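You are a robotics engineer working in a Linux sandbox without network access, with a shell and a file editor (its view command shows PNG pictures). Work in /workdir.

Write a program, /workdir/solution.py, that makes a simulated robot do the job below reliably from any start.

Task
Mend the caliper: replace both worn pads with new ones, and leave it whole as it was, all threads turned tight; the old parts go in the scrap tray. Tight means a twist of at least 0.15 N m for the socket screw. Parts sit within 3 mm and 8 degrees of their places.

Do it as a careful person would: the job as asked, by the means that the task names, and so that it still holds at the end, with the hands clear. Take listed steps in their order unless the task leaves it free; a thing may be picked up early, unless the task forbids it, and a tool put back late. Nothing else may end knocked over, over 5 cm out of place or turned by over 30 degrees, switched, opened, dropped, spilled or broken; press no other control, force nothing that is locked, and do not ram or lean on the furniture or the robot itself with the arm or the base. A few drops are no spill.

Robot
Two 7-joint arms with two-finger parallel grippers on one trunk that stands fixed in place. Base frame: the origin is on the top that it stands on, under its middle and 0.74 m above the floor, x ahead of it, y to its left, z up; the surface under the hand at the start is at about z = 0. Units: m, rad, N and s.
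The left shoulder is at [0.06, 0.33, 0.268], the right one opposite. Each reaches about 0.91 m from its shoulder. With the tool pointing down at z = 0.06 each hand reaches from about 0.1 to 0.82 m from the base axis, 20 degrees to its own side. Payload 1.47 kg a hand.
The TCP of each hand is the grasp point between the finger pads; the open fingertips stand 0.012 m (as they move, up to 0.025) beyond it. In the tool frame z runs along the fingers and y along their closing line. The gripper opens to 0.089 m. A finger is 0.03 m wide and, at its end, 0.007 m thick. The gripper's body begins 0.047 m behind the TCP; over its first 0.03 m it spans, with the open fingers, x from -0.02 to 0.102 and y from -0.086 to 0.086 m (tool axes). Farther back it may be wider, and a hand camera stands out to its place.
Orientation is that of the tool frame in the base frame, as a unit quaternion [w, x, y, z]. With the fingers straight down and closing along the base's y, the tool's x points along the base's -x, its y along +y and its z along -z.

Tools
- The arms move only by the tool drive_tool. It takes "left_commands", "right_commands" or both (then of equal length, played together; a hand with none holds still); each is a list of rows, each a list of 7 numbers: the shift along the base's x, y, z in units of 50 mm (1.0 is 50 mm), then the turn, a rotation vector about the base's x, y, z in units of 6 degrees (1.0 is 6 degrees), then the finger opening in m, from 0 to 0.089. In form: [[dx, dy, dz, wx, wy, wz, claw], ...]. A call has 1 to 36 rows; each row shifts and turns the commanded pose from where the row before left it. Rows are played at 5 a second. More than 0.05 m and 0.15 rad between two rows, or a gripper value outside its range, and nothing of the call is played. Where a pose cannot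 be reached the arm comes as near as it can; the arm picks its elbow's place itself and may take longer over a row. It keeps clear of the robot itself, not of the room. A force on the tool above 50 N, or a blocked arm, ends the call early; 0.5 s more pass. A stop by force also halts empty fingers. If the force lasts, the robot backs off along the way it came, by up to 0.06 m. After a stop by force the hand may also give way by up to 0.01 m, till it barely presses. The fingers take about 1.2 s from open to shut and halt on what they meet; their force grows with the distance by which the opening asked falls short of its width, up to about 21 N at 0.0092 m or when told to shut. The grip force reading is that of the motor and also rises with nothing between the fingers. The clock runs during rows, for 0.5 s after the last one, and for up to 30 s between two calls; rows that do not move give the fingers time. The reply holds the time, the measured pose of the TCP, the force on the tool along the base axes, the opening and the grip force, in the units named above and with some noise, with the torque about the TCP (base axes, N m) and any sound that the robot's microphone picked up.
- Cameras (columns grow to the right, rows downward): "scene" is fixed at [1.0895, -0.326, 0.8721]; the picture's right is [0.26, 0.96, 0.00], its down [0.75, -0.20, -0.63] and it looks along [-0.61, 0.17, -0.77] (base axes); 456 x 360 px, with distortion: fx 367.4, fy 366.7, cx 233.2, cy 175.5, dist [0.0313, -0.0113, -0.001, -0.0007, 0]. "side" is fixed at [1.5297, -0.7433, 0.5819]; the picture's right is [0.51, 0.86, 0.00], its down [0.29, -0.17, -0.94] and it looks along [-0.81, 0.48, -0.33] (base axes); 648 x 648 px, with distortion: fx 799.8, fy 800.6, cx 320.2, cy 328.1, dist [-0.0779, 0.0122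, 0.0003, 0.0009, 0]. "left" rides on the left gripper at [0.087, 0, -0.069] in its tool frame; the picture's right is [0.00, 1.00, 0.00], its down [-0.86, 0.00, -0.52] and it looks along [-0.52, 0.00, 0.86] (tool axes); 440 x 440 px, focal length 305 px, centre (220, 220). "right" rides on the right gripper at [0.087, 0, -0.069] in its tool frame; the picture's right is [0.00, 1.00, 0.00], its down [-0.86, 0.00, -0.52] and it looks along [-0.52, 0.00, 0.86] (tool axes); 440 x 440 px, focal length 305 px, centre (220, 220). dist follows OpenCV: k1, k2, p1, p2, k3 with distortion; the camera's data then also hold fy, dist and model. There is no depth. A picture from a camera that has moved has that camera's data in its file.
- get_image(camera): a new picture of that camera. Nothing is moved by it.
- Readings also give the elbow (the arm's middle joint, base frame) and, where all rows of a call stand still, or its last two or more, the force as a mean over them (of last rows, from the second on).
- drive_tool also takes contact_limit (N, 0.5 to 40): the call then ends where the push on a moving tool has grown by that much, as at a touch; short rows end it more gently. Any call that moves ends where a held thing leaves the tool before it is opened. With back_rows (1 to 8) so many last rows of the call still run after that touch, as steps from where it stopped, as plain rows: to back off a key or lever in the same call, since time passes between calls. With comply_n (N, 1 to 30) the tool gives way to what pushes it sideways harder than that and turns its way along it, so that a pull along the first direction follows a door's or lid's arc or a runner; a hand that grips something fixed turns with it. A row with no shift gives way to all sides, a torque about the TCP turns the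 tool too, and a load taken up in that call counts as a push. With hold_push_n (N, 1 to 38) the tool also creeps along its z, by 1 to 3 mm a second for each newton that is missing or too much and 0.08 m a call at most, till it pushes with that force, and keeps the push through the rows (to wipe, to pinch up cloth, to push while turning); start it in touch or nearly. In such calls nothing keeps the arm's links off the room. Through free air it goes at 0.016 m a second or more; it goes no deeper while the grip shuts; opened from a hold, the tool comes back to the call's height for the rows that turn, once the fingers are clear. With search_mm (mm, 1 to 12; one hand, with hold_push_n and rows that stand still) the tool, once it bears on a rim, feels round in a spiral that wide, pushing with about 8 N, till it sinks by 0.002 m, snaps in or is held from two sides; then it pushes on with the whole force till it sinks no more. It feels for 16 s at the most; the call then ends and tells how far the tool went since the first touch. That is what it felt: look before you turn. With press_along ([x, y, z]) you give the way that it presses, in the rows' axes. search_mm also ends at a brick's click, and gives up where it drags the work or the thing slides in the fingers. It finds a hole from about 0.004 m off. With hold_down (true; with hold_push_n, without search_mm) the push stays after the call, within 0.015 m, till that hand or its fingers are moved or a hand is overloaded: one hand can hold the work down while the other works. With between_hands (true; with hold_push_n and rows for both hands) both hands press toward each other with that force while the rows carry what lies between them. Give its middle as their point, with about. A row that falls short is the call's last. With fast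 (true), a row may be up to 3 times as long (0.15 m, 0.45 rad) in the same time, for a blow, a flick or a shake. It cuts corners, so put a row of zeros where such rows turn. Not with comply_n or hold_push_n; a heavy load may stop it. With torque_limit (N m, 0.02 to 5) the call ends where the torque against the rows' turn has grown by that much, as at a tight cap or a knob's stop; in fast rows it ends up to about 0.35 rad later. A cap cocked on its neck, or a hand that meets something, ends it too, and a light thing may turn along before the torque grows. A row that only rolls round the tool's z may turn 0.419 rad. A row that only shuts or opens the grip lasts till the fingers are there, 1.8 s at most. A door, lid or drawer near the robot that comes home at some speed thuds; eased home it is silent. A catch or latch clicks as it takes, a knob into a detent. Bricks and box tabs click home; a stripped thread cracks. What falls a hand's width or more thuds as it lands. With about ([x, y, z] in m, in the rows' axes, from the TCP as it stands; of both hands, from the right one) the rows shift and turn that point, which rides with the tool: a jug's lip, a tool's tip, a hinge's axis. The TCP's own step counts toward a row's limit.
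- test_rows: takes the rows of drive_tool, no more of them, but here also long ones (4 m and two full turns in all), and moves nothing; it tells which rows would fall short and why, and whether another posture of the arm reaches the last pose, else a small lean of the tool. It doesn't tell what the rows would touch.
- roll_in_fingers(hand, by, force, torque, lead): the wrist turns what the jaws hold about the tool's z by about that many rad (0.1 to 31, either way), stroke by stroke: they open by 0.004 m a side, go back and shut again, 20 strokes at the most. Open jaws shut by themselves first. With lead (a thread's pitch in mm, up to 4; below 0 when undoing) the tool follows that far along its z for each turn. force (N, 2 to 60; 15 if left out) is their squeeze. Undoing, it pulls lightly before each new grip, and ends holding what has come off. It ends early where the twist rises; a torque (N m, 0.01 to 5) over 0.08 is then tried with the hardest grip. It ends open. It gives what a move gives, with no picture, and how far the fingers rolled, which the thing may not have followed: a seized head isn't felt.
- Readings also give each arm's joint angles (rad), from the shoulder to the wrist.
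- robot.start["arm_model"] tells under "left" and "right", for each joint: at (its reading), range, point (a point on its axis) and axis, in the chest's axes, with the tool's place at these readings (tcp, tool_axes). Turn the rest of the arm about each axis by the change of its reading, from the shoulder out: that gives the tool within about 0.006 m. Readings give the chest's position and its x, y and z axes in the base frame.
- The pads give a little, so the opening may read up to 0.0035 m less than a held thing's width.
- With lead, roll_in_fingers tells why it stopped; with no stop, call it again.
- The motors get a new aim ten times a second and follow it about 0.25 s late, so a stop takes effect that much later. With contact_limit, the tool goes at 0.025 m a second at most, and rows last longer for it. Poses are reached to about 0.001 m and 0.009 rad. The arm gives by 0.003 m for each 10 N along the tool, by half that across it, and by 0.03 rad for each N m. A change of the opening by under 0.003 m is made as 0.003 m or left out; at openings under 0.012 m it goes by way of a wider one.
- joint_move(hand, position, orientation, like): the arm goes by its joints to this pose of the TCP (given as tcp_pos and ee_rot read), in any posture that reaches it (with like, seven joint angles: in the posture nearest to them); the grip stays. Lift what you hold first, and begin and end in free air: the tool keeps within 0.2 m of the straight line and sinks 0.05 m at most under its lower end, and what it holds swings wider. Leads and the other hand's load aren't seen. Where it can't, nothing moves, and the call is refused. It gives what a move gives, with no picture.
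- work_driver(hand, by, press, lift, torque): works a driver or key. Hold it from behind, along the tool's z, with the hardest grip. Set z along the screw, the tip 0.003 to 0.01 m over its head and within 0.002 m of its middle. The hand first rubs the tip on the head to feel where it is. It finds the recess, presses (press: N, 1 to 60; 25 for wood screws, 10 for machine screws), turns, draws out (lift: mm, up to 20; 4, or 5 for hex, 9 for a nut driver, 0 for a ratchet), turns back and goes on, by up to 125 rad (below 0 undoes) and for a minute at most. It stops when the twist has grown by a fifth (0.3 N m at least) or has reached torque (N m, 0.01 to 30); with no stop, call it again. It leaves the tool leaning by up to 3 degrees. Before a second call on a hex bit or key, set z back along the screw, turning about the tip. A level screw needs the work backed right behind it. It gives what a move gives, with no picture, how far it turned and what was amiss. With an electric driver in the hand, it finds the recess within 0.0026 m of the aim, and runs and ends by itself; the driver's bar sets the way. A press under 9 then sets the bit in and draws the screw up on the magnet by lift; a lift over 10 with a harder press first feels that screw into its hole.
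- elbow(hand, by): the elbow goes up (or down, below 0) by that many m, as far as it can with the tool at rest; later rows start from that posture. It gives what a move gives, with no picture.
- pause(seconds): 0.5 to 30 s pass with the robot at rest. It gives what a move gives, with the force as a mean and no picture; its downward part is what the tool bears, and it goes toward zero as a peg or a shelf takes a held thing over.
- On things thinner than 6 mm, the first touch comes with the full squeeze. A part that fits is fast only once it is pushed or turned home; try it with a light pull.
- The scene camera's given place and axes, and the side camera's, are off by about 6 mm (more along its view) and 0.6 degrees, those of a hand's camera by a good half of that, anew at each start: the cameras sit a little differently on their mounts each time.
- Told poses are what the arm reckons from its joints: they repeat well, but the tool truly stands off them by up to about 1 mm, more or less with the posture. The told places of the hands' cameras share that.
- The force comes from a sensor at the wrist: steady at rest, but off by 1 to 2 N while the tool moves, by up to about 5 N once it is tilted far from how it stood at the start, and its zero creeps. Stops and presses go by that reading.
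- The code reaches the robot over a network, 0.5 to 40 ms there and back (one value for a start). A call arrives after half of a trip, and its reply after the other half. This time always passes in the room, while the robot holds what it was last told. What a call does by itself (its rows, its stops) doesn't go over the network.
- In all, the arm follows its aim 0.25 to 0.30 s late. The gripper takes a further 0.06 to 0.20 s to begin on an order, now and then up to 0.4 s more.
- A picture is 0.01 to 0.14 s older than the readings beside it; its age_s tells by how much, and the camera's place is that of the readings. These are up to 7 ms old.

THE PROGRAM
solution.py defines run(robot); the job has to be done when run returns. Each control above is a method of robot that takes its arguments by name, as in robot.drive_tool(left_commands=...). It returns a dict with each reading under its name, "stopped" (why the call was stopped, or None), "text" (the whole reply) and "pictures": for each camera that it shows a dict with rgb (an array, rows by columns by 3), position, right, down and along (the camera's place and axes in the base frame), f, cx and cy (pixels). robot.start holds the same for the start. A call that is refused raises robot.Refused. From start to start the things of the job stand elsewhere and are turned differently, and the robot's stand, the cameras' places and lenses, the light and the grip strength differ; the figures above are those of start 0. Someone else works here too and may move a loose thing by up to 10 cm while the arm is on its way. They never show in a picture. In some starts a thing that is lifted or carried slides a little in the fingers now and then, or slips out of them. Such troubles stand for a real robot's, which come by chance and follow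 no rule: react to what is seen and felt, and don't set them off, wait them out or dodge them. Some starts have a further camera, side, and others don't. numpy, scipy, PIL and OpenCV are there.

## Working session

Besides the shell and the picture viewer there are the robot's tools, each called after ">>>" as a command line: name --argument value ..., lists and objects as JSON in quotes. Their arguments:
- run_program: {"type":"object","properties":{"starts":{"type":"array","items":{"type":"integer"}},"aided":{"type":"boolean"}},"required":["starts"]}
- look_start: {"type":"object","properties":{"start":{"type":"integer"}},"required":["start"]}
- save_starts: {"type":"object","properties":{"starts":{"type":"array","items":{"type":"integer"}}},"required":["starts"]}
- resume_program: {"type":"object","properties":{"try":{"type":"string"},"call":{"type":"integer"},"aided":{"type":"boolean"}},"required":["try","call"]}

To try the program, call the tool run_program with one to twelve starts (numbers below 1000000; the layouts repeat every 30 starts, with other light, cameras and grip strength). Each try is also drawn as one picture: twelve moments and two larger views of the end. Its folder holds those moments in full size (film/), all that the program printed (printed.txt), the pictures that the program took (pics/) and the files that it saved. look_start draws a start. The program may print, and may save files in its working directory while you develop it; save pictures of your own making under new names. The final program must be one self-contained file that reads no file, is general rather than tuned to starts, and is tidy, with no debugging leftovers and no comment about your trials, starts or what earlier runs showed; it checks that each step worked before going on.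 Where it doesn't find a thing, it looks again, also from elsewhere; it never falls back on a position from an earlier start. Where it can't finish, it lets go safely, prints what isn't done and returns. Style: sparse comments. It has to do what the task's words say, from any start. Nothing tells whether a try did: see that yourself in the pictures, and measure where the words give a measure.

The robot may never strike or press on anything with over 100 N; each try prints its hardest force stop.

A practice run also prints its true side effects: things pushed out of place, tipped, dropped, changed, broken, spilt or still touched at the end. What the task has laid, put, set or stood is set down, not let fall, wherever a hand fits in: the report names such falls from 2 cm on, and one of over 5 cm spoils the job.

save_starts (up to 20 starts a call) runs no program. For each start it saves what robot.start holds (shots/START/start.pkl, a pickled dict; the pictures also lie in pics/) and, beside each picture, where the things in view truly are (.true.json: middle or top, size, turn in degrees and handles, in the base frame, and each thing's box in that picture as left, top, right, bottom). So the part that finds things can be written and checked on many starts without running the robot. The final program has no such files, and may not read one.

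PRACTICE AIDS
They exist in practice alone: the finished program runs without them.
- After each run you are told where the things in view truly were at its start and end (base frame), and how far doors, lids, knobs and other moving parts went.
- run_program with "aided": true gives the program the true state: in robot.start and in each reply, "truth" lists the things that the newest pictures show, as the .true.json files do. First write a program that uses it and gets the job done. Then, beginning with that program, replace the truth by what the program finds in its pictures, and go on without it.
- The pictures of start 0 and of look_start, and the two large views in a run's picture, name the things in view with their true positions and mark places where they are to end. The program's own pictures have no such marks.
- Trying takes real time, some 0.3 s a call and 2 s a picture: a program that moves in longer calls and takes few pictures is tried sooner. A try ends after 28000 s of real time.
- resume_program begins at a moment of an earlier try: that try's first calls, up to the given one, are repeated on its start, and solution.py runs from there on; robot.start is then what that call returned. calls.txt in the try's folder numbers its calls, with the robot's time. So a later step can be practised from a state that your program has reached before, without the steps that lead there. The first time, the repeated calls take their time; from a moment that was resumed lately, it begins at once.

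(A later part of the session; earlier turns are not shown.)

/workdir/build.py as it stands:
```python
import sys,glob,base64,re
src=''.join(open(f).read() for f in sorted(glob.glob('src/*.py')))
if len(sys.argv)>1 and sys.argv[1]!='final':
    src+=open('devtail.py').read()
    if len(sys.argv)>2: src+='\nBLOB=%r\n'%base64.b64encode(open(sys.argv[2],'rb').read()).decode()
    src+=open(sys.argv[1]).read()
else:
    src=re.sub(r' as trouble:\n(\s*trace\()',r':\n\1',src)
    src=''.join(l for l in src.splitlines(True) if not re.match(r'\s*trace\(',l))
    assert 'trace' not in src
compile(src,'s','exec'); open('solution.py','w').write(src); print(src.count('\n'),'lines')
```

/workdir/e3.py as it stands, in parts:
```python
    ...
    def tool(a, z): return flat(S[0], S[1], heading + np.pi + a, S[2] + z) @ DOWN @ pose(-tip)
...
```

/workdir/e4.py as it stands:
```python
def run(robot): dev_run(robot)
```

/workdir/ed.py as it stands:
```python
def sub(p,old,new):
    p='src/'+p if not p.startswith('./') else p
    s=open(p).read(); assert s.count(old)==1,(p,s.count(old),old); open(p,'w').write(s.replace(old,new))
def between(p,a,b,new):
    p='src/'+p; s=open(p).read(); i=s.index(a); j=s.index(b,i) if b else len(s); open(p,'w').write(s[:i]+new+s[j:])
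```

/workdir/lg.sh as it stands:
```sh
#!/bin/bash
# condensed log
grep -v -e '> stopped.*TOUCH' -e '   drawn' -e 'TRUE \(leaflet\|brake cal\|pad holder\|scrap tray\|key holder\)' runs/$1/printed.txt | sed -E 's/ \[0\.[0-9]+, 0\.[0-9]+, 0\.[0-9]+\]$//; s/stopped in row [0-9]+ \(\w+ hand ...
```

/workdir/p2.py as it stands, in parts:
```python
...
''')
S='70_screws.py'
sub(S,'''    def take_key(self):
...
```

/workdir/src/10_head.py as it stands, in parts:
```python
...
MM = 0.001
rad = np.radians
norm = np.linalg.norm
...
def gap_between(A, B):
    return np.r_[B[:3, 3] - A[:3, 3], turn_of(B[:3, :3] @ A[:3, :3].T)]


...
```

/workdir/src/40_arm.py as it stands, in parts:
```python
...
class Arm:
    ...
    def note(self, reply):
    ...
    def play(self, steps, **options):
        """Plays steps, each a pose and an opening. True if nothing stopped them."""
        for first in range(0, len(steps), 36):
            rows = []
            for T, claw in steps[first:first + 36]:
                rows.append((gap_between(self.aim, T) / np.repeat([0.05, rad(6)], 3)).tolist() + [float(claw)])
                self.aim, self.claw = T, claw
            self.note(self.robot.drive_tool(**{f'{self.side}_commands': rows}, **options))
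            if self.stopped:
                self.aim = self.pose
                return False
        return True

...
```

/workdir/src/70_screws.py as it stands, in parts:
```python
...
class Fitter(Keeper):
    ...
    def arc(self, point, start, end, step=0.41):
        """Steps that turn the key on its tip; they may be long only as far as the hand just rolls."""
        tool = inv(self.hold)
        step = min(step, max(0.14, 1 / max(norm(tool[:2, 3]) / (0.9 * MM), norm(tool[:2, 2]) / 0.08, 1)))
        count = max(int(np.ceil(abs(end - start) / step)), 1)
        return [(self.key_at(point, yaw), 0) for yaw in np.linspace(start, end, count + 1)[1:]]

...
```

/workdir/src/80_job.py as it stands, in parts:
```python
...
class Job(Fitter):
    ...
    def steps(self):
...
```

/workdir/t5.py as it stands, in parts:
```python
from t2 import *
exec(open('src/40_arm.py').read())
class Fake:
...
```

>>> run_program --starts '[121,134]' --aided true

```text
start 121: the program ran to its end; ended at 1039 s after 601 calls; force stops 0; side effects: none; picture: runs/028_start121/film.png
truly, at the start (base frame, m): new brake pad middle [0.142, -0.235, 0.04], turned -45.0 degrees; pad spring middle [0.266, -0.441, 0.099], turned -45.0 degrees; new brake pad middle [0.176, -0.2, 0.04], turned -45.0 degrees; pad spring middle [0.3, -0.407, 0.099], turned -45.0 degrees; retaining bar middle [0.283, -0.424, 0.119], turned -45.0 degrees; socket screw middle [0.242, -0.465, 0.114], turned -45.0 degrees; socket screw middle [0.324, -0.383, 0.114], turned -45.0 degrees; worn pad middle [0.267, -0.44, 0.072], turned -45.0 degrees; worn pad middle [0.299, -0.408, 0.072], turned 135.0 degrees; scrap tray top [0.639, -0.56, 0.004], turned -58.0 degrees; hex key middle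 [0.183, -0.07, 0.054], turned 65.0 degrees; key holder middle [0.215, -0.085, 0.018], turned -25.0 degrees; leaflet middle [0.455, -0.269, 0.133], turned -44.0 degrees; pad holder middle [0.158, -0.219, 0.013], turned -45.0 degrees
truly, at the end (base frame, m): new brake pad middle [0.269, -0.437, 0.072], turned -45.0 degrees; pad spring middle [0.266, -0.441, 0.099], turned -45.0 degrees; new brake pad middle [0.296, -0.41, 0.072], turned 135.0 degrees; pad spring middle [0.3, -0.407, 0.099], turned -45.0 degrees; retaining bar middle [0.283, -0.424, 0.119], turned -45.0 degrees; socket screw middle [0.241, -0.465, 0.114], turned 32.0 degrees; socket screw middle [0.324, -0.383, 0.114], turned -76.0 degrees; worn pad middle [0.615, -0.575, 0.009], turned -58.0 degrees; worn pad middle [0.671, -0.539, 0.009], turned 122.0 degrees; scrap tray top [0.639, -0.56, 0.004], turned -58.0 degrees; hex key middle [0.183, -0.083, 0.054], turned 71.0 degrees; key holder middle [0.215, -0.094, 0.018], turned -19.0 degrees; pad holder middle [0.157, -0.219, 0.013], turned -45.0 degrees; leaflet middle [0.455, -0.269, 0.133], turned -44.0 degrees; brake caliper middle [0.283, -0.424, 0.072], turned -45.0 degrees
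57 971s]      TRUE hex key [0.182, -0.082, 0.054] 70.0 [0.07, 0.018, 0.095]
[557 971s]      TRUE key holder [0.215, -0.093, 0.018] -19.0 [0.132, 0.05, 0.036]
[557 971s] locate holder 0.8617 [-0.1 -0.5  0.  -1.2  0.7  7.4]
[559 973s] take key 0.018 [ 0.  0. -1.] [ 0.1831 -0.0819  0.0075]
[561 974s] locate holder 0.8532 [ 0.  -0.2  0.   2.3  3.  -2.1]
[561 974s] inspect key 0.832 [ 0.2  0.   0.1 -0.1 -1.9  2.1]
[563 976s] locate holder 0.7608 [-0.   0.1 -0.2 -1.6  1.7 -0.7]
[563 976s] inspect key 0.6897 [ 0.5 -0.5 -0.4 -3.3 -5.7 -1.7]
[565 979s] gripped 0.018 [-0.1 -0.2  0.6  1.7 -4.4 -0.7] [-0.65 -0.57  0.59]
[570 987s] gauge key 0.7808 [ 0.  -0.4 -3.1 -2.8  0.6 -1.3] 0.018 False
[570 987s] SLID
[572 991s] felt 0.0017 [-1.15 -0.29  3.78]
[574 994s] felt 0.0005 [-0.8  -0.32  1.41]
[575 996s]   drawn [4.0034 1.796  2.4181] [-0.7 -0.5 -0.1]
[577 1000s]   <drive_tool> stopped in row 15 (right hand): the torque grew by the amount asked; t
[577 1000s] stroke [ 0.263  -0.8152  0.2176] [-0.3 -1.1  0.8] [ 0.06 -0.13  0.02] [ 0.162 -1.311] stopped in row 15 (right hand): the torque grew by the amount asked; t
[578 1001s] tighten 0.05 0.0
[579 1003s] tighten 0.44 0.0
[580 1004s] eased [ 0.14 -0.13  0.06]
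[581 1005s]   <drive_tool> stopped in row 4 (right hand): TOUCH
[581 1005s] BINDS [-0.2 -0.8  0.6] [ 0.08 -0.12  0.08] [ 0.2407 -0.4643  0.1235]
[586 1014s]      TRUE socket screw [0.241, -0.465, 0.114] 32.0 [0.013, 0.013, 0.028]
[586 1014s]      TRUE hex key [0.264, -0.442, 0.193] -171.0 [0.07, 0.018, 0.095]
[586 1014s] gauge wide 0 0.4932 0.7857 [ -0.6  -0.9  -4.6 -11.4   8.5  -0. ]
[586 1014s] gauge key 0.7857 [ -0.7  -0.8  -4.6 -10.1  10.1  -0.1] 0.018 False
[586 1014s] SLID
[588 1018s] felt 0.0001 [-1.06 -0.37  3.03]
[590 1022s] felt 0.0004 [-0.77 -0.41  1.16]
[591 1024s] STATE 15
[591 1024s] ===== 15 put the key back
[595 1030s]      TRUE hex key [0.183, -0.082, 0.102] 70.0 [0.07, 0.018, 0.095]
[595 1030s] gauge key 0.869 [-0.   0.8 -0.1 12.9  6.  -0.2] 0.018 False
[595 1030s] locate holder 0.8036 [-0.2 -0.3  0.2  0.   0.3  5.6]
[597 1036s]   <drive_tool> stopped in row 22 (right hand): TOUCH
[597 1036s] lowered key 0.0003 stopped in row 22 (right hand): TOUCHu [-0.7 -0.7  1.2] [ 0.2  0.   0.3 -1.1 -0.9  0.3]
[598 1036s]      TRUE hex key [0.182, -0.083, 0.054] 71.0 [0.07, 0.018, 0.095]
[598 1036s]      TRUE key holder [0.215, -0.094, 0.018] -19.0 [0.132, 0.05, 0.036]
[598 1036s] locate holder 0.8298 [-0.1 -0.6  0.  -0.8  0.2  4.4]
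[600 1038s] STATE 16
ALL DONE

start 134: the program ran to its end; ended at 367 s after 243 calls; force stops 0; side effects: cal key is still touched; picture: runs/028_start134/film.png
truly, at the start (base frame, m): new brake pad middle [0.748, -0.471, 0.04], turned 83.0 degrees; pad spring middle [0.724, -0.2, 0.099], turned 90.0 degrees; new brake pad middle [0.699, -0.465, 0.04], turned 83.0 degrees; pad spring middle [0.676, -0.2, 0.099], turned 90.0 degrees; retaining bar middle [0.7, -0.2, 0.119], turned 90.0 degrees; socket screw middle [0.758, -0.2, 0.114], turned 90.0 degrees; socket screw middle [0.642, -0.2, 0.114], turned 90.0 degrees; worn pad middle [0.722, -0.2, 0.072], turned 90.0 degrees; worn pad middle [0.678, -0.2, 0.072], turned -90.0 degrees; scrap tray top [0.673, 0.07, 0.004], turned 83.0 degrees; hex key middle [0.582, -0.506, 0.054], turned -166.0 degrees; key holder middle [0.573, -0.472, 0.018], turned 104.0 degrees; leaflet middle [0.42, -0.195, 0.133], turned 90.0 degrees; pad holder middle [0.725, -0.469, 0.013], turned 83.0 degrees; scrap tray middle [0.673, 0.07, 0.015], turned 83.0 degrees
truly, at the end (base frame, m): new brake pad middle [0.748, -0.471, 0.04], turned 83.0 degrees; pad spring middle [0.724, -0.2, 0.099], turned 90.0 degrees; new brake pad middle [0.699, -0.465, 0.04], turned 83.0 degrees; pad spring middle [0.676, -0.2, 0.099], turned 90.0 degrees; retaining bar middle [0.7, -0.2, 0.119], turned 90.0 degrees; socket screw middle [0.758, -0.2, 0.114], turned 90.0 degrees; socket screw middle [0.642, -0.2, 0.114], turned 90.0 degrees; worn pad middle [0.722, -0.2, 0.072], turned 90.0 degrees; worn pad middle [0.678, -0.2, 0.072], turned -90.0 degrees; scrap tray top [0.673, 0.07, 0.004], turned 83.0 degrees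; hex key middle [0.757, -0.199, 0.177], turned 130.0 degrees; brake caliper middle [0.7, -0.2, 0.072], turned 90.0 degrees; pad holder middle [0.725, -0.469, 0.013], turned 83.0 degrees; scrap tray middle [0.673, 0.07, 0.015], turned 83.0 degrees; leaflet middle [0.42, -0.195, 0.133], turned 90.0 degrees; key holder middle [0.565, -0.468, 0.018], turned 99.0 degrees
0.  -10.8]
[215 340s] take key 0.018 [-0.34  0.   -0.94] [ 0.5736 -0.5023  0.0055]
[217 345s]      TRUE hex key [0.574, -0.502, 0.054] -170.0 [0.07, 0.018, 0.095]
[217 345s] locate holder 0.6812 [-0.6  0.1 -0.   2.9  0.4  0.3]
[217 345s] inspect key 0.813 [ 2.   0.6  0.6  1.8 11.6 -1. ]
[219 346s] locate holder 0.6533 [ 0.2  0.1  0.2 -0.1 -0.  -2.5]
[219 346s] inspect key 0.616 [-0.4  0.1  0.2  1.3  5.   0.3]
[222 351s] gripped 0.018 [ 0.7  0.2 -0.  -2.4  6.7  1.6] [-0.52  0.49  0.78]
[226 357s]      TRUE hex key [0.725, -0.199, 0.198] 130.0 [0.07, 0.018, 0.095]
[226 357s]      TRUE key holder [0.565, -0.468, 0.018] 99.0 [0.132, 0.05, 0.036]
[226 357s] gauge key 0.9016 [  1.6  -0.    0.3   0.3 -24.2  -3.2] 0.018 False
[226 357s] SLID
[228 361s] felt 0.0011 [-1.48  0.1   3.67]
[230 365s] felt 0.0004 [-0.69  0.37  1.44]
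[231 366s]   drawn [-5.1945  0.1686  0.7258] [-0.7  0.4  0.2]
[232 367s] TROUBLE row 4 steps farther than a row can; nothing moved
Traceback (most recent call last):
  File "solution.py", line 1807, in dev_run
    trace('=====', k, name); _LAST['step'] = k; job.attempt(step); save_state(job, k + 1)
                                                ~~~~~~~~~~~^^^^^^
  File "solution.py", line 1717, in attempt
    return step()
  File "solution.py", line 1633, in work_screw
    done = (self.run_out if undo else self.run_in)(self.head(end) + offset, rise, first, last)
  File "solution.py", line 1595, in run_out
    told = self.stroke(head, min(rise, THREAD), first, last)
  File "solution.py", line 1571, in stroke
    self.press([(arm.aim, 0)] * 3 + self.arc(over, start, end, step), **options)
    ~~~~~~~~~~^^^^^^^^^^^^^^^^^^^^^^^^^^^^^^^^^^^^^^^^^^^^^^^^^^^^^^^^^^^^^^^^^^
  File "solution.py", line 1514, in press
    done = arm.play(steps, hold_push_n=5, press_along=[0, 0, -1], **options)
  File "solution.py", line 664, in play
    self.note(self.robot.drive_tool(**{f'{self.side}_commands': rows}, **options))
              ~~~~~~~~~~~~~~~~~~~~~^^^^^^^^^^^^^^^^^^^^^^^^^^^^^^^^^^^^^^^^^^^^^^
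  File "solution.py", line 1768, in g
    r = f(**kw); _LAST['n'] = _LAST.get('n', 0) + 1; _LAST['t'] = r.get('t', _LAST.get('t', 0))
Refused: row 4 steps farther than a row can; nothing moved

[233 367s]      TRUE hex key [0.757, -0.199, 0.177] 130.0 [0.07, 0.018, 0.095]
```

```bash
cd /workdir && ./lg.sh 028_start134 170 | sed -n 14,90p
```

```text
[21 28s] worn pad 1 [ 0.7241 -0.2002 0.038 ] 89.6966
[21 28s] spring 1 [ 0.7239 -0.2002 0.09 ] 89.6966
[21 28s] new pad 2 [ 0.7068 -0.4663 0.005 ] 82.8479
[21 28s] worn pad 2 [ 0.6755 -0.2 0.038 ] -90.3034
[21 28s] spring 2 [ 0.6757 -0.2 0.09 ] 89.6966
[21 28s] ===== 0 undo screw 1
[21 28s] take key 0.018 [-0.34 0. -0.94] [ 0.5813 -0.5053 0.0059]
[24 37s] locate holder 0.7714 [-0.1 0.3 0.1 1. 1.2 -0.5]
[24 37s] inspect key 0.76 [-0.1 0.3 0.1 3. 2.5 -1.8]
[26 38s] locate holder 0.7635 [ 0.4 -0.3 -0.2 0.7 -0.4 -0.7]
[26 38s] inspect key 0.8261 [ 0.4 0.7 -0.1 7.4 -4.1 0.6]
[28 42s] gripped 0.018 [ 0.5 1.6 0.3 -2.6 1.2 2.4] [0.12 0.14 0.45]
[32 48s] TRUE hex key [0.725, -0.2, 0.199] 130.0
[32 48s] gauge key 0.8 [-0.7 -0.1 1.2 1.2 8.6 -3.1] 0.018 False
[34 52s] felt -0.0002 [-0.51 0.13 3.17]
[36 56s] felt 0.0007 [-0.64 -0.06 2.28]
[38 58s] TROUBLE row 4 steps farther than a row can; nothing moved
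[41 62s] TRUE hex key [0.581, -0.506, 0.102] -166.0
[41 62s] gauge key 0.8136 [ 0. -0.2 0.6 2.8 0.5 -2.2] 0.018 False
[41 62s] locate holder 0.7442 [-0.3 1.3 0. -0.3 -0.7 -1.5]
[43 69s] lowered key 0.0001 T [-0.2 0.1 0.7] [ 0. -0.5 0.1 -1.9 1.8 1.2]
[44 69s] TRUE hex key [0.581, -0.505, 0.054] -166.0
[44 69s] locate holder 0.7356 [-0.5 -0.2 0.2 -0.6 0.3 -4.5]
[46 71s] take key 0.018 [-0.34 0. -0.94] [ 0.5812 -0.5045 0.0058]
[48 77s] TRUE hex key [0.583, -0.504, 0.054] -166.0
[48 77s] locate holder 0.7163 [-0.1 0.4 0.2 -0.8 0.3 -1. ]
[48 77s] inspect key 0.64 [ 0. 0.4 0.2 2.8 3.6 -3.3]
[50 78s] locate holder 0.6089 [ 0.3 -0.2 0.1 0.3 -1.8 0.3]
[50 78s] inspect key 0.6 [-0.8 1. 0.1 13.1 0.3 0.8]
[53 83s] gripped 0.018 [-0.1 0.7 -0.7 3.2 1.3 -1.8] [-0.08 0.17 0.43]
[57 89s] TRUE hex key [0.727, -0.201, 0.197] 130.0
[57 89s] gauge wide -4 0.5 0.873 [ 0.5 -0.8 0. 33.1 32.9 -8.3]
[57 89s] gauge key 0.873 [ -1. 0.2 0. 3.8 -46.5 -8.3] 0.018 False
[57 89s] SLID
[59 93s] felt 0.001 [-1.13 -0.15 3.62]
[61 97s] felt 0.0005 [-0.46 0.06 2.36]
[63 99s] TROUBLE row 4 steps farther than a row can; nothing moved
[66 104s] TRUE hex key [0.579, -0.505, 0.103] -167.0
[66 104s] gauge key 0.8889 [ 0.3 -0.1 1. -0.8 -3.1 1.5] 0.018 False
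[66 104s] locate holder 0.7765 [ -1.2 1.3 -0.1 -1. -0.4 -13.4]
[72 114s] lowered key -0.0007 T [-0.1 0.1 0.6] [-0.2 -0.2 -0.7 -0.4 0.8 0.6]
[73 114s] TRUE hex key [0.578, -0.503, 0.054] -167.0
[73 114s] locate holder 0.7229 [ -1.3 -0.2 -0.2 -0.8 -0.8 -16.4]
[75 117s] take key 0.018 [-0.34 0. -0.94] [ 0.5788 -0.5031 0.0055]
[77 123s] TRUE hex key [0.577, -0.504, 0.054] -167.0
[77 123s] locate holder 0.7379 [-0.3 -0. 0.2 0.9 -2.8 -0.9]
[77 123s] inspect key 0.768 [-1.3 0. 0.3 3.7 -1.5 3.1]
[79 124s] locate holder 0.7451 [ 0.1 0.1 -0.2 0.1 -1.1 1.1]
[79 124s] inspect key 0.704 [ 0.4 0.1 0. 1.3 -4. -0.2]
[81 128s] gripped 0.018 [ 0.1 -0.3 0.3 4. -1.7 -2.8] [-0.06 -0.06 0.48]
[85 134s] TRUE hex key [0.726, -0.199, 0.198] 130.0
[85 134s] gauge key 0.7833 [-0.3 -0.1 1.1 0.8 3. -1. ] 0.018 False
[87 138s] felt 0.0003 [-0.8 -0.05 3.34]
[89 142s] felt 0.0004 [-0.53 -0.1 1.66]
[91 144s] TROUBLE row 4 steps farther than a row can; nothing moved
[94 148s] TRUE hex key [0.576, -0.503, 0.103] -169.0
[94 148s] gauge key 0.871 [ 0.4 -0.1 1. -1.9 -3.4 -1.9] 0.018 False
[94 148s] locate holder 0.8256 [-0.2 0. 0.1 -0.6 -0.1 -4.4]
[100 158s] lowered key -0.0008 None [-0.2 0.4 4.5] [ 1. 0.3 -0.8 -1.8 -2.7 1.1]
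[101 158s] TRUE hex key [0.577, -0.503, 0.054] -169.0
[101 158s] locate holder 0.7765 [ 0. -0. -0.1 -1.1 0.2 -0.2]
[103 161s] take key 0.018 [-0.34 0. -0.94] [ 0.5777 -0.5029 0.0054]
[105 167s] TRUE hex key [0.576, -0.503, 0.054] -169.0
[105 167s] locate holder 0.8068 [-0.4 -0.1 0.3 1.8 -1.7 -3.3]
[105 167s] inspect key 0.792 [-0.1 -0. -0. 1.1 -3.4 -0.6]
[107 168s] locate holder 0.6995 [ 0.3 0.1 0.3 -0.2 -1.2 1.2]
[107 168s] inspect key 0.696 [-0.2 0.4 0.3 3.9 2.5 0.8]
[109 172s] gripped 0.018 [ 0.3 0.3 -1. -0.6 -3.1 2.8] [-0.11 0.33 0.64]
[113 178s] TRUE hex key [0.726, -0.199, 0.197] 130.0
[113 178s] gauge key 0.7869 [-0.7 -0. 0.3 0.2 4.9 -0.3] 0.018 False
[115 182s] felt 0.001 [-1.31 -0.2 3.57]
[117 186s] felt 0.0003 [-0.62 -0.06 2.17]
[119 188s] TROUBLE row 4 steps farther than a row can; nothing moved
[122 194s] TRUE hex key [0.575, -0.503, 0.104] -169.0
[122 194s] gauge key 0.8333 [ 0.6 -0.1 1.1 -0.4 -6.5 -1.9] 0.018 False
[122 194s] locate holder 0.8118 [-0.2 0.2 -0. -1.2 0.7 -3. ]
[128 204s] lowered key -0.0013 T [-0.4 0.1 0.8] [ 0.6 -0.3 -1.3 1.8 -0.9 0.8]
```

```bash
cd /workdir && ./lg.sh 028_start121 150 | grep -v -e stroke -e 'STATE' | awk '/===== 3/{p=1} /===== 13/{p=0} !p' | sed -n '16,200p'
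```

```text
[24 29s] worn pad 2 [ 0.2649 -0.4422 0.038 ] -45.2957
[24 29s] spring 2 [ 0.265 -0.4421 0.09 ] 134.7043
[24 29s] ===== 0 undo screw 1
[24 29s] take key 0.018 [ 0. 0. -1.] [ 0.1828 -0.0711 0.0058]
[27 34s] locate holder 0.8676 [ 0.5 0.1 0.2 0.8 -0.9 -0.1]
[27 34s] inspect key 0.872 [ 0.2 -0.2 0.5 -3.9 -2.1 0.7]
[29 35s] locate holder 0.8086 [ 0.2 -0.2 -0.3 0.4 -1.7 -1.8]
[29 35s] inspect key 0.7414 [ 0.9 -0.1 -0. -0.9 -10.2 -0.6]
[32 39s] gripped 0.018 [-0.9 -0.2 0.3 -0. 0.3 2.6] [0.07 0.11 0.01]
[38 48s] TRUE hex key [0.301, -0.407, 0.197] -162.0
[38 48s] gauge key 0.7397 [-0.7 0.9 -0.6 9.5 0.8 1.5] 0.018 False
[40 52s] felt 0.0006 [-0.49 0.36 3.06]
[42 56s] felt 0.0004 [-0.35 0.23 1.5 ]
[67 123s] TRUE socket screw [0.324, -0.383, 0.121] 69.0
[67 123s] TRUE hex key [0.3, -0.406, 0.192] -162.0
[67 123s] gauge wide 0 0.4133 0.8267 [-0.5 -0.3 -4.7 3.5 -4.7 -0.1]
[67 123s] gauge key 0.8267 [-0.5 -0.1 -4.7 1.9 -5.5 -0.1] 0.018 False
[67 123s] SLID
[69 127s] felt 0.0009 [-0.58 0.65 3.24]
[71 130s] felt 0.007 [-0.57 0.48 3. ]
[78 142s] TRUE socket screw [0.324, -0.383, 0.122] 18.0
[78 142s] TRUE hex key [0.301, -0.406, 0.198] 138.0
[78 142s] gauge wide -4 0.7349 0.831 [ -0.4 0.1 2.5 -39.8 -44.8 -0.7]
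[78 142s] gauge key 0.831 [ -0.3 -0.2 2.5 1. -59.9 -0.7] 0.018 False
[78 142s] SLID
[80 146s] felt 0.0025 [-0.2 0.76 3.9 ]
[82 150s] felt 0.0079 [-0.26 0.18 3.07]
[83 151s] ===== 1 undo screw 2
[86 159s] TRUE socket screw [0.324, -0.383, 0.122] 16.0
[86 159s] TRUE hex key [0.267, -0.442, 0.198] -171.0
[86 159s] gauge key 0.7746 [-0.4 0.2 2.5 -2.3 0.5 -1.6] 0.018 False
[86 159s] SLID
[89 164s] TRUE hex key [0.181, -0.074, 0.1] 65.0
[89 164s] gauge wide 4 0.726 0.8571 [ 0.3 0.6 -1.3 63.8 -29.2 0.5]
[89 164s] gauge key 0.8571 [-0.7 -0. -1.3 -0.3 70.2 0.2] 0.018 False
[89 164s] SLID
[89 164s] locate holder 0.8624 [-0.1 -0.5 -0.4 0.6 0.6 4.6]
[93 172s] lowered key 0.0014 T [0.4 0.1 0.5] [ 0.6 -0.2 1.4 -0.4 -0.8 -2.4]
[94 172s] TRUE hex key [0.183, -0.072, 0.054] 66.0
[94 172s] locate holder 0.8298 [-0.2 -0.5 0.2 -1.7 0.6 8.8]
[96 175s] take key 0.018 [ 0. 0. -1.] [ 0.1839 -0.0719 0.0067]
[98 176s] locate holder 0.8807 [ 0.1 -0.1 0. 5.2 -0.9 2.3]
[98 176s] inspect key 0.832 [ 0.3 -0.2 0.1 -0.7 -3.6 0.1]
[100 177s] locate holder 0.823 [-0.1 0.7 -0.2 -0.1 -0.5 -1.5]
[100 177s] inspect key 0.7931 [ 0.7 -0.5 -0.2 -3.9 -8.4 1.8]
[106 185s] gripped 0.018 [-0.3 0.5 -0.2 -0.2 0.3 0.6] [0.26 0.25 0.21]
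[112 193s] TRUE hex key [0.264, -0.442, 0.194] -171.0
[112 193s] gauge wide 0 0.4533 0.84 [ 0.5 -0.1 -4. -0.8 1.9 0. ]
[112 193s] gauge key 0.84 [ 0.5 -0.1 -4. -0.5 2. 0. ] 0.018 False
[112 193s] SLID
[114 197s] felt -0.0001 [-0.25 0.75 3.19]
[116 201s] felt 0.0004 [-0.05 0.39 1.43]
[147 285s] TRUE socket screw [0.242, -0.465, 0.122] 53.0
[147 285s] TRUE hex key [0.264, -0.442, 0.194] -172.0
[147 285s] gauge wide 0 0.5733 0.8706 [-0.6 -0.6 -3.8 -1.8 6.5 0.9]
[147 285s] gauge key 0.8706 [-0.7 -0.5 -3.8 -0.8 6.6 1. ] 0.018 False
[147 285s] SLID
[150 290s] TRUE hex key [0.183, -0.072, 0.102] 66.0
[150 290s] gauge key 0.7922 [-2. 0.4 0.8 1.6 17.1 -3.3] 0.018 False
[150 290s] SLID
[150 290s] locate holder 0.8455 [ 0.1 -1.1 0.1 -0.8 0.3 1.9]
[156 300s] lowered key 0.0008 T [ 0.1 -0.1 0.7] [-0.3 -0.3 0.8 -1.4 -0.7 -4. ]
[157 300s] TRUE hex key [0.182, -0.074, 0.054] 66.0
[157 300s] locate holder 0.8298 [-0.3 -1.4 0.1 -1.9 0.5 19.8]
[159 302s] take key 0.018 [ 0. 0. -1.] [ 0.1829 -0.0734 0.0063]
[161 304s] TRUE hex key [0.185, -0.074, 0.054] 66.0
[161 304s] locate holder 0.6971 [ 4.5 -2.5 -0.5 0.1 1.6 1. ]
[161 304s] inspect key 0.8087 [-0.9 0.9 -0.3 10.7 9.9 3.3]
[163 305s] locate holder 0.5742 [-0.3 -0. 0. -0.6 2.4 -1.3]
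[163 305s] inspect key 0.6207 [-1.3 0.4 0.1 1.4 15.2 -2. ]
[166 309s] gripped 0.018 [ 0.4 -0.1 -0.2 -0.4 -0.3 3.2] [-0.18 0.14 0.69]
[172 318s] TRUE hex key [0.265, -0.443, 0.182] -171.0
[172 318s] gauge wide 0 0.1867 0.75 [ 1. -0.4 -13.1 2.8 -29.1 -1.7]
[172 318s] gauge key 0.75 [ 1. -0.5 -13.1 -1.6 -29.2 -1.7] 0.018 False
[172 318s] SLID
[176 324s] TRUE hex key [0.186, -0.079, 0.099] 67.0
[176 324s] gauge key 0.7931 [-0.1 0.1 -1.7 -1.1 15.7 -0.1] 0.018 False
[176 324s] SLID
[176 324s] locate holder 0.8611 [-3.8 0.7 0.3 -0.1 -0.3 10.7]
[179 330s] lowered key 0.0014 T [-0.4 -0.6 1.1] [-1.2 -0.1 1.4 -0.5 2.4 -3.2]
[180 330s] TRUE hex key [0.181, -0.078, 0.054] 68.0
[180 330s] locate holder 0.8404 [-1.2 -0.8 0.2 -0.9 0.1 19.8]
[182 333s] take key 0.018 [ 0. 0. -1.] [ 0.1817 -0.0774 0.007 ]
[184 334s] TRUE hex key [0.18, -0.078, 0.054] 68.0
[184 334s] locate holder 0.8721 [-0.1 -0. 0.4 5.8 -7.3 4.3]
[184 334s] inspect key 0.88 [ 0.2 -0.6 0.4 -4.5 -3.5 -4. ]
[186 336s] locate holder 0.8086 [-0.1 -0.2 -0.5 -2.4 -3.9 0.7]
[186 336s] inspect key 0.7241 [ 0.6 -0.7 -0.1 -6.8 -7.6 2.4]
[189 340s] gripped 0.018 [-0.1 0.5 -0.6 -0.9 0.8 -0.4] [-0.08 -0.18 0.26]
[194 348s] TRUE hex key [0.264, -0.443, 0.196] -171.0
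[194 348s] gauge key 0.7808 [ 0.3 -0.5 -0.5 -2.6 -5.5 0.3] 0.018 False
[196 352s] felt 0.001 [-0.87 0.33 3.42]
[198 356s] felt 0.0081 [-0.41 0.43 3.25]
[205 367s] TRUE socket screw [0.242, -0.465, 0.122] -9.0
[205 367s] TRUE hex key [0.264, -0.443, 0.198] 113.0
[205 367s] gauge key 0.7534 [ 0.6 -0.2 -0.2 -2.6 -2.1 0.8] 0.018 False
[207 371s] felt -0.0001 [-0.86 0.3 2.91]
[209 375s] felt 0.0081 [-0.6 0.36 3.44]
[210 376s] ===== 2 put the key down
[214 382s] TRUE hex key [0.18, -0.079, 0.101] 69.0
[214 382s] gauge key 0.8767 [-0.4 -0.3 0.1 -1. 4.3 -0.5] 0.018 False
[214 382s] locate holder 0.8378 [ 0.4 -0.3 -0.1 -1.6 1.2 0. ]
[220 392s] lowered key 0.0007 T [-0.2 -0.5 0.7] [-0.2 0.5 0.7 0. -0.9 2.6]
[221 392s] TRUE hex key [0.18, -0.079, 0.054] 69.0
[221 392s] locate holder 0.8 [-0.5 -0. 0.1 -1.9 1.1 3.9]
[417 676s] ===== 13 tighten screw 1
[417 676s] take key 0.018 [ 0. 0. -1.] [ 0.1814 -0.0788 0.0059]
[420 680s] locate holder 0.5826 [ 0.4 -0.2 0.2 -0.4 1.2 -1. ]
[420 680s] inspect key 0.8957 [ 1.6 -2.2 0.1 14.7 11.6 -0.2]
[422 681s] locate holder 0.7799 [-0.2 0.2 -0.2 1. 0.3 0. ]
[422 681s] inspect key 0.6897 [ 0.3 0.2 0.2 1.9 -2.6 0.9]
[424 684s] gripped 0.018 [ 0. -0.1 0.1 -1.6 3.4 1.5] [-0.49 -0.29 0. ]
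[430 693s] TRUE hex key [0.3, -0.406, 0.197] 138.0
[430 693s] gauge key 0.7733 [-1.2 -1. -0.9 -8.3 10.6 -0.3] 0.018 False
[432 697s] felt 0.0006 [-1.31 -0.09 3.17]
[434 701s] felt 0.0078 [-0.95 -0.22 2.81]
[456 759s] TRUE socket screw [0.324, -0.383, 0.116] 146.0
[456 759s] TRUE hex key [0.301, -0.405, 0.195] 140.0
[456 759s] gauge wide 0 0.5068 0.8356 [ 0. -0.5 -3.2 -6.8 -4.7 -0.5]
[456 759s] gauge key 0.8356 [ 0.3 -0.4 -3.2 -2.1 -8. -0.5] 0.018 False
[456 759s] SLID
[458 763s] felt -0.0003 [-0.79 -0.21 2.91]
[460 767s] felt 0.0026 [-0.82 -0.4 2. ]
[467 786s] <drive_tool> stopped in row 4 (right hand): the torque grew by the amount asked; th
[468 788s] tighten 0.19 -0.0003
[469 790s] tighten 0.35 -0.0003
[470 790s] eased [ 0.09 -0.14 0.01]
[474 796s] TRUE socket screw [0.324, -0.383, 0.114] -76.0
[474 796s] TRUE hex key [0.301, -0.406, 0.198] -162.0
[474 796s] gauge key 0.8219 [-0.2 -0.4 -0.1 -7.1 2.8 -3.2] 0.018 False
[476 799s] felt 0.0003 [-0.69 -0.22 3.04]
[478 803s] felt 0.0003 [-0.73 -0.44 1.55]
[479 805s] ===== 14 tighten screw 2
[482 813s] TRUE hex key [0.264, -0.442, 0.198] 113.0
[482 813s] gauge key 0.7671 [ 0.6 0.2 -0. 2.5 -3.9 -0.2] 0.018 False
[484 817s] felt -0.0008 [-0.57 -0.11 2.49]
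[486 821s] felt 0.0081 [-1.14 -0.27 3.37]
[502 861s] TRUE socket screw [0.242, -0.465, 0.118] 122.0
[502 861s] TRUE hex key [0.265, -0.442, 0.192] 113.0
[502 861s] gauge wide 0 0.4605 0.7403 [ 0.2 -0.5 -6.6 0.8 -0.4 -2.5]
[502 861s] gauge key 0.7403 [ 0.6 -0. -6.6 0.7 0.6 -2.5] 0.018 False
[502 861s] SLID
[506 867s] TRUE hex key [0.182, -0.078, 0.102] 70.0
[506 867s] gauge key 0.869 [-1.7 0.1 0.5 1.4 12.1 1.9] 0.018 False
[506 867s] SLID
[506 867s] locate holder 0.8426 [ 1.3 -1.1 -0.1 -0.2 0.1 3.8]
[508 873s] lowered key 0.0004 T [-0.4 -0.8 1. ] [-0.1 0.2 0.4 2.8 2. -2.4]
[509 873s] TRUE hex key [0.182, -0.081, 0.054] 70.0
[509 873s] locate holder 0.8191 [-0.1 0. -0.1 -1.3 0.8 4.9]
[511 875s] take key 0.018 [ 0. 0. -1.] [ 0.1824 -0.0805 0.0057]
[513 877s] locate holder 0.8219 [ 0. -0.1 0.3 2.1 -0.5 0.6]
[513 877s] inspect key 0.8 [ 0.1 -0.4 0.4 -5.1 -0.7 0.6]
[515 878s] locate holder 0.7943 [ 0.2 -0.3 -0.3 -0.9 -0.6 0.1]
[515 878s] inspect key 0.75 [ 0.9 -0.2 -0.1 -1.5 -9.8 0.1]
[517 881s] gripped 0.018 [-0.4 -0.2 0.4 -3.2 4. -0.1] [-0.26 -0.42 0.37]
[522 889s] TRUE hex key [0.264, -0.443, 0.197] 113.0
[522 889s] gauge key 0.6986 [ 0.5 0.6 -0.9 8.6 -5.5 1.2] 0.018 False
[524 893s] felt 0.0004 [-0.78 -0.39 3.23]
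[526 896s] felt 0.0041 [-0.74 -0.32 2.17]
[543 950s] <drive_tool> stopped in row 30 (right hand): the torque grew by the amount asked; t
[547 957s] TRUE new brake pad [0.296, -0.41, 0.072] 135.0
[547 957s] TRUE socket screw [0.242, -0.465, 0.114] 44.0
[547 957s] TRUE socket screw [0.324, -0.383, 0.114] -75.0
[547 957s] TRUE hex key [0.264, -0.443, 0.193] 113.0
[547 957s] gauge key 0.7467 [ 0.7 0.2 -2.8 2.4 -9.8 0.2] 0.018 False
[547 957s] SLID
[550 962s] TRUE hex key [0.182, -0.081, 0.1] 70.0
[550 962s] gauge key 0.84 [-1.2 -0. -1. 0.3 19.9 -1.7] 0.018 False
[550 962s] locate holder 0.8288 [-0. -0.4 0.1 -0.6 0.3 3. ]
[556 971s] lowered key 0.0022 T [-0.7 -0.7 0.4] [ 0.6 -0.3 2.2 -0.4 -3. 3.1]
[557 971s] TRUE hex key [0.182, -0.082, 0.054] 70.0
[557 971s] locate holder 0.8617 [-0.1 -0.5 0. -1.2 0.7 7.4]
[559 973s] take key 0.018 [ 0. 0. -1.] [ 0.1831 -0.0819 0.0075]
[561 974s] locate holder 0.8532 [ 0. -0.2 0. 2.3 3. -2.1]
[561 974s] inspect key 0.832 [ 0.2 0. 0.1 -0.1 -1.9 2.1]
[563 976s] locate holder 0.7608 [-0. 0.1 -0.2 -1.6 1.7 -0.7]
[563 976s] inspect key 0.6897 [ 0.5 -0.5 -0.4 -3.3 -5.7 -1.7]
[565 979s] gripped 0.018 [-0.1 -0.2 0.6 1.7 -4.4 -0.7] [-0.65 -0.57 0.59]
[570 987s] gauge key 0.7808 [ 0. -0.4 -3.1 -2.8 0.6 -1.3] 0.018 False
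[570 987s] SLID
[572 991s] felt 0.0017 [-1.15 -0.29 3.78]
[574 994s] felt 0.0005 [-0.8 -0.32 1.41]
[577 1000s] <drive_tool> stopped in row 15 (right hand): the torque grew by the amount asked; t
[578 1001s] tighten 0.05 0.0
[579 1003s] tighten 0.44 0.0
```

```bash
cd /workdir && cat > solution.py <<'E'
import numpy as np
def run(robot):
    u=np.radians(6)
    for lean,ang,sh in ((0,.41,0),(4,.41,0),(6,.41,0),(8,.41,0),(10,.41,0),(11,.41,0),(13,.41,0),(15,.41,0),(10,.2,0),(13,.2,0),(15,.2,0),(18,.2,0),(20,.2,0),(20,.16,0),(20,.149,0),(0,.41,.5),(0,.41,.95),(0,.41,1.5),(0,.41,2.5),(0,.41,4.5)):
        a=np.radians(lean); row=[sh/50,0,0,ang*np.sin(a)/u,0,ang*np.cos(a)/u,.089]
        back=[-x for x in row[:6]]+[.089]
        try:
            robot.drive_tool(left_commands=[row]+[[x/3 for x in back[:6]]+[.089]]*3); print(lean,ang,sh,'ok')
        except robot.Refused as e: print(lean,ang,sh,e)
E
grep -h 'take key' runs/0[12]*/printed.txt | sed -E 's/^\[[^]]*\] //' | awk '{print $4,$5,$6,$7}' | sort | uniq -c;  grep -l 'take key 0.018 \[ *-\?0.17' runs/0[12]*/printed.txt
```

```text
      1 [ 0. -0.83 -0.56]
     28 [ 0. 0. -1.]
      3 [ 0.17 0. -0.98]
     11 [-0.34 0. -0.94] [
runs/018_start34/printed.txt
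runs/020_start76/printed.txt
```

>>> run_program --starts '[0]' --aided true

```text
start 0: the program ran to its end; ended at 17 s after 20 calls; force stops 0; side effects: none; picture: runs/029_start0/film.png
truly, at the start (base frame, m): new brake pad middle [0.762, -0.29, 0.04], turned 118.0 degrees; pad spring middle [0.583, -0.124, 0.099], turned 135.0 degrees; new brake pad middle [0.719, -0.313, 0.04], turned 118.0 degrees; pad spring middle [0.549, -0.158, 0.099], turned 135.0 degrees; retaining bar middle [0.566, -0.141, 0.119], turned 135.0 degrees; socket screw middle [0.607, -0.1, 0.114], turned 135.0 degrees; socket screw middle [0.525, -0.182, 0.114], turned 135.0 degrees; worn pad middle [0.582, -0.125, 0.072], turned 135.0 degrees; worn pad middle [0.55, -0.157, 0.072], turned -45.0 degrees; scrap tray top [0.272, 0.018, 0.004], turned 169.0 degrees; leaflet middle [0.364, -0.46, 0.133], turned 134.0 degrees; brake caliper middle [0.566, -0.141, 0.072], turned 135.0 degrees; hex key middle [0.599, -0.461, 0.054], turned -167.0 degrees; scrap tray middle [0.272, 0.018, 0.015], turned 169.0 degrees; key holder middle [0.591, -0.427, 0.018], turned 103.0 degrees
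truly, at the end (base frame, m): new brake pad middle [0.762, -0.29, 0.04], turned 118.0 degrees; pad spring middle [0.583, -0.124, 0.099], turned 135.0 degrees; new brake pad middle [0.719, -0.313, 0.04], turned 118.0 degrees; pad spring middle [0.549, -0.158, 0.099], turned 135.0 degrees; retaining bar middle [0.566, -0.141, 0.119], turned 135.0 degrees; socket screw middle [0.607, -0.1, 0.114], turned 135.0 degrees; socket screw middle [0.525, -0.182, 0.114], turned 135.0 degrees; worn pad middle [0.582, -0.125, 0.072], turned 135.0 degrees; worn pad middle [0.55, -0.157, 0.072], turned -45.0 degrees; scrap tray top [0.272, 0.018, 0.004], turned 169.0 degrees; leaflet middle [0.364, -0.46, 0.133], turned 134.0 degrees; brake caliper middle [0.566, -0.141, 0.072], turned 135.0 degrees; hex key middle [0.599, -0.461, 0.054], turned -167.0 degrees; scrap tray middle [0.272, 0.018, 0.015], turned 169.0 degrees; key holder middle [0.591, -0.427, 0.018], turned 103.0 degrees
0 0.41 0 ok
4 0.41 0 ok
6 0.41 0 ok
8 0.41 0 ok
10 0.41 0 ok
11 0.41 0 ok
13 0.41 0 ok
15 0.41 0 row 1 steps farther than a row can; nothing moved
10 0.2 0 ok
13 0.2 0 ok
15 0.2 0 row 1 steps farther than a row can; nothing moved
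18 0.2 0 row 1 steps farther than a row can; nothing moved
20 0.2 0 row 1 steps farther than a row can; nothing moved
20 0.16 0 row 1 steps farther than a row can; nothing moved
20 0.149 0 ok
0 0.41 0.5 ok
0 0.41 0.95 ok
0 0.41 1.5 ok
0 0.41 2.5 row 1 steps farther than a row can; nothing moved
0 0.41 4.5 row 1 steps farther than a row can; nothing moved
```

```bash
cd /workdir && cat > p15.py <<'E'
from ed import *
sub('70_screws.py',"""        step = min(step, max(0.14, 1 / max(norm(tool[:2, 3]) / (0.9 * MM), norm(tool[:2, 2]) / 0.08, 1)))
""","""        rolls = norm(tool[:2, 2]) < np.sin(rad(12.5))
        step = min(step, max(0.14, rolls * 1.5 * MM / max(norm(tool[:2, 3]), MM)))
""")
sub('40_arm.py',"""            rows = []
            for T, claw in steps[first:first + 36]:
                rows.append((gap_between(self.aim, T) / np.repeat([0.05, rad(6)], 3)).tolist() + [float(claw)])
                self.aim, self.claw = T, claw
            self.note(self.robot.drive_tool(**{f'{self.side}_commands': rows}, **options))
""","""            poses, claws = zip(*steps[first:first + 36])
            rows = [(gap_between(A, B) / np.repeat([0.05, rad(6)], 3)).tolist() + [float(claw)]
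                    for A, B, claw in zip((self.aim,) + poses, poses, claws)]
            self.note(self.robot.drive_tool(**{f'{self.side}_commands': rows}, **options))
            self.aim, self.claw = poses[-1], claws[-1]
""")
E
python3 p15.py && python3 build.py e4.py && grep -n 'drive_tool' -A22 mock.py | head -60
```

```text
1812 lines
```

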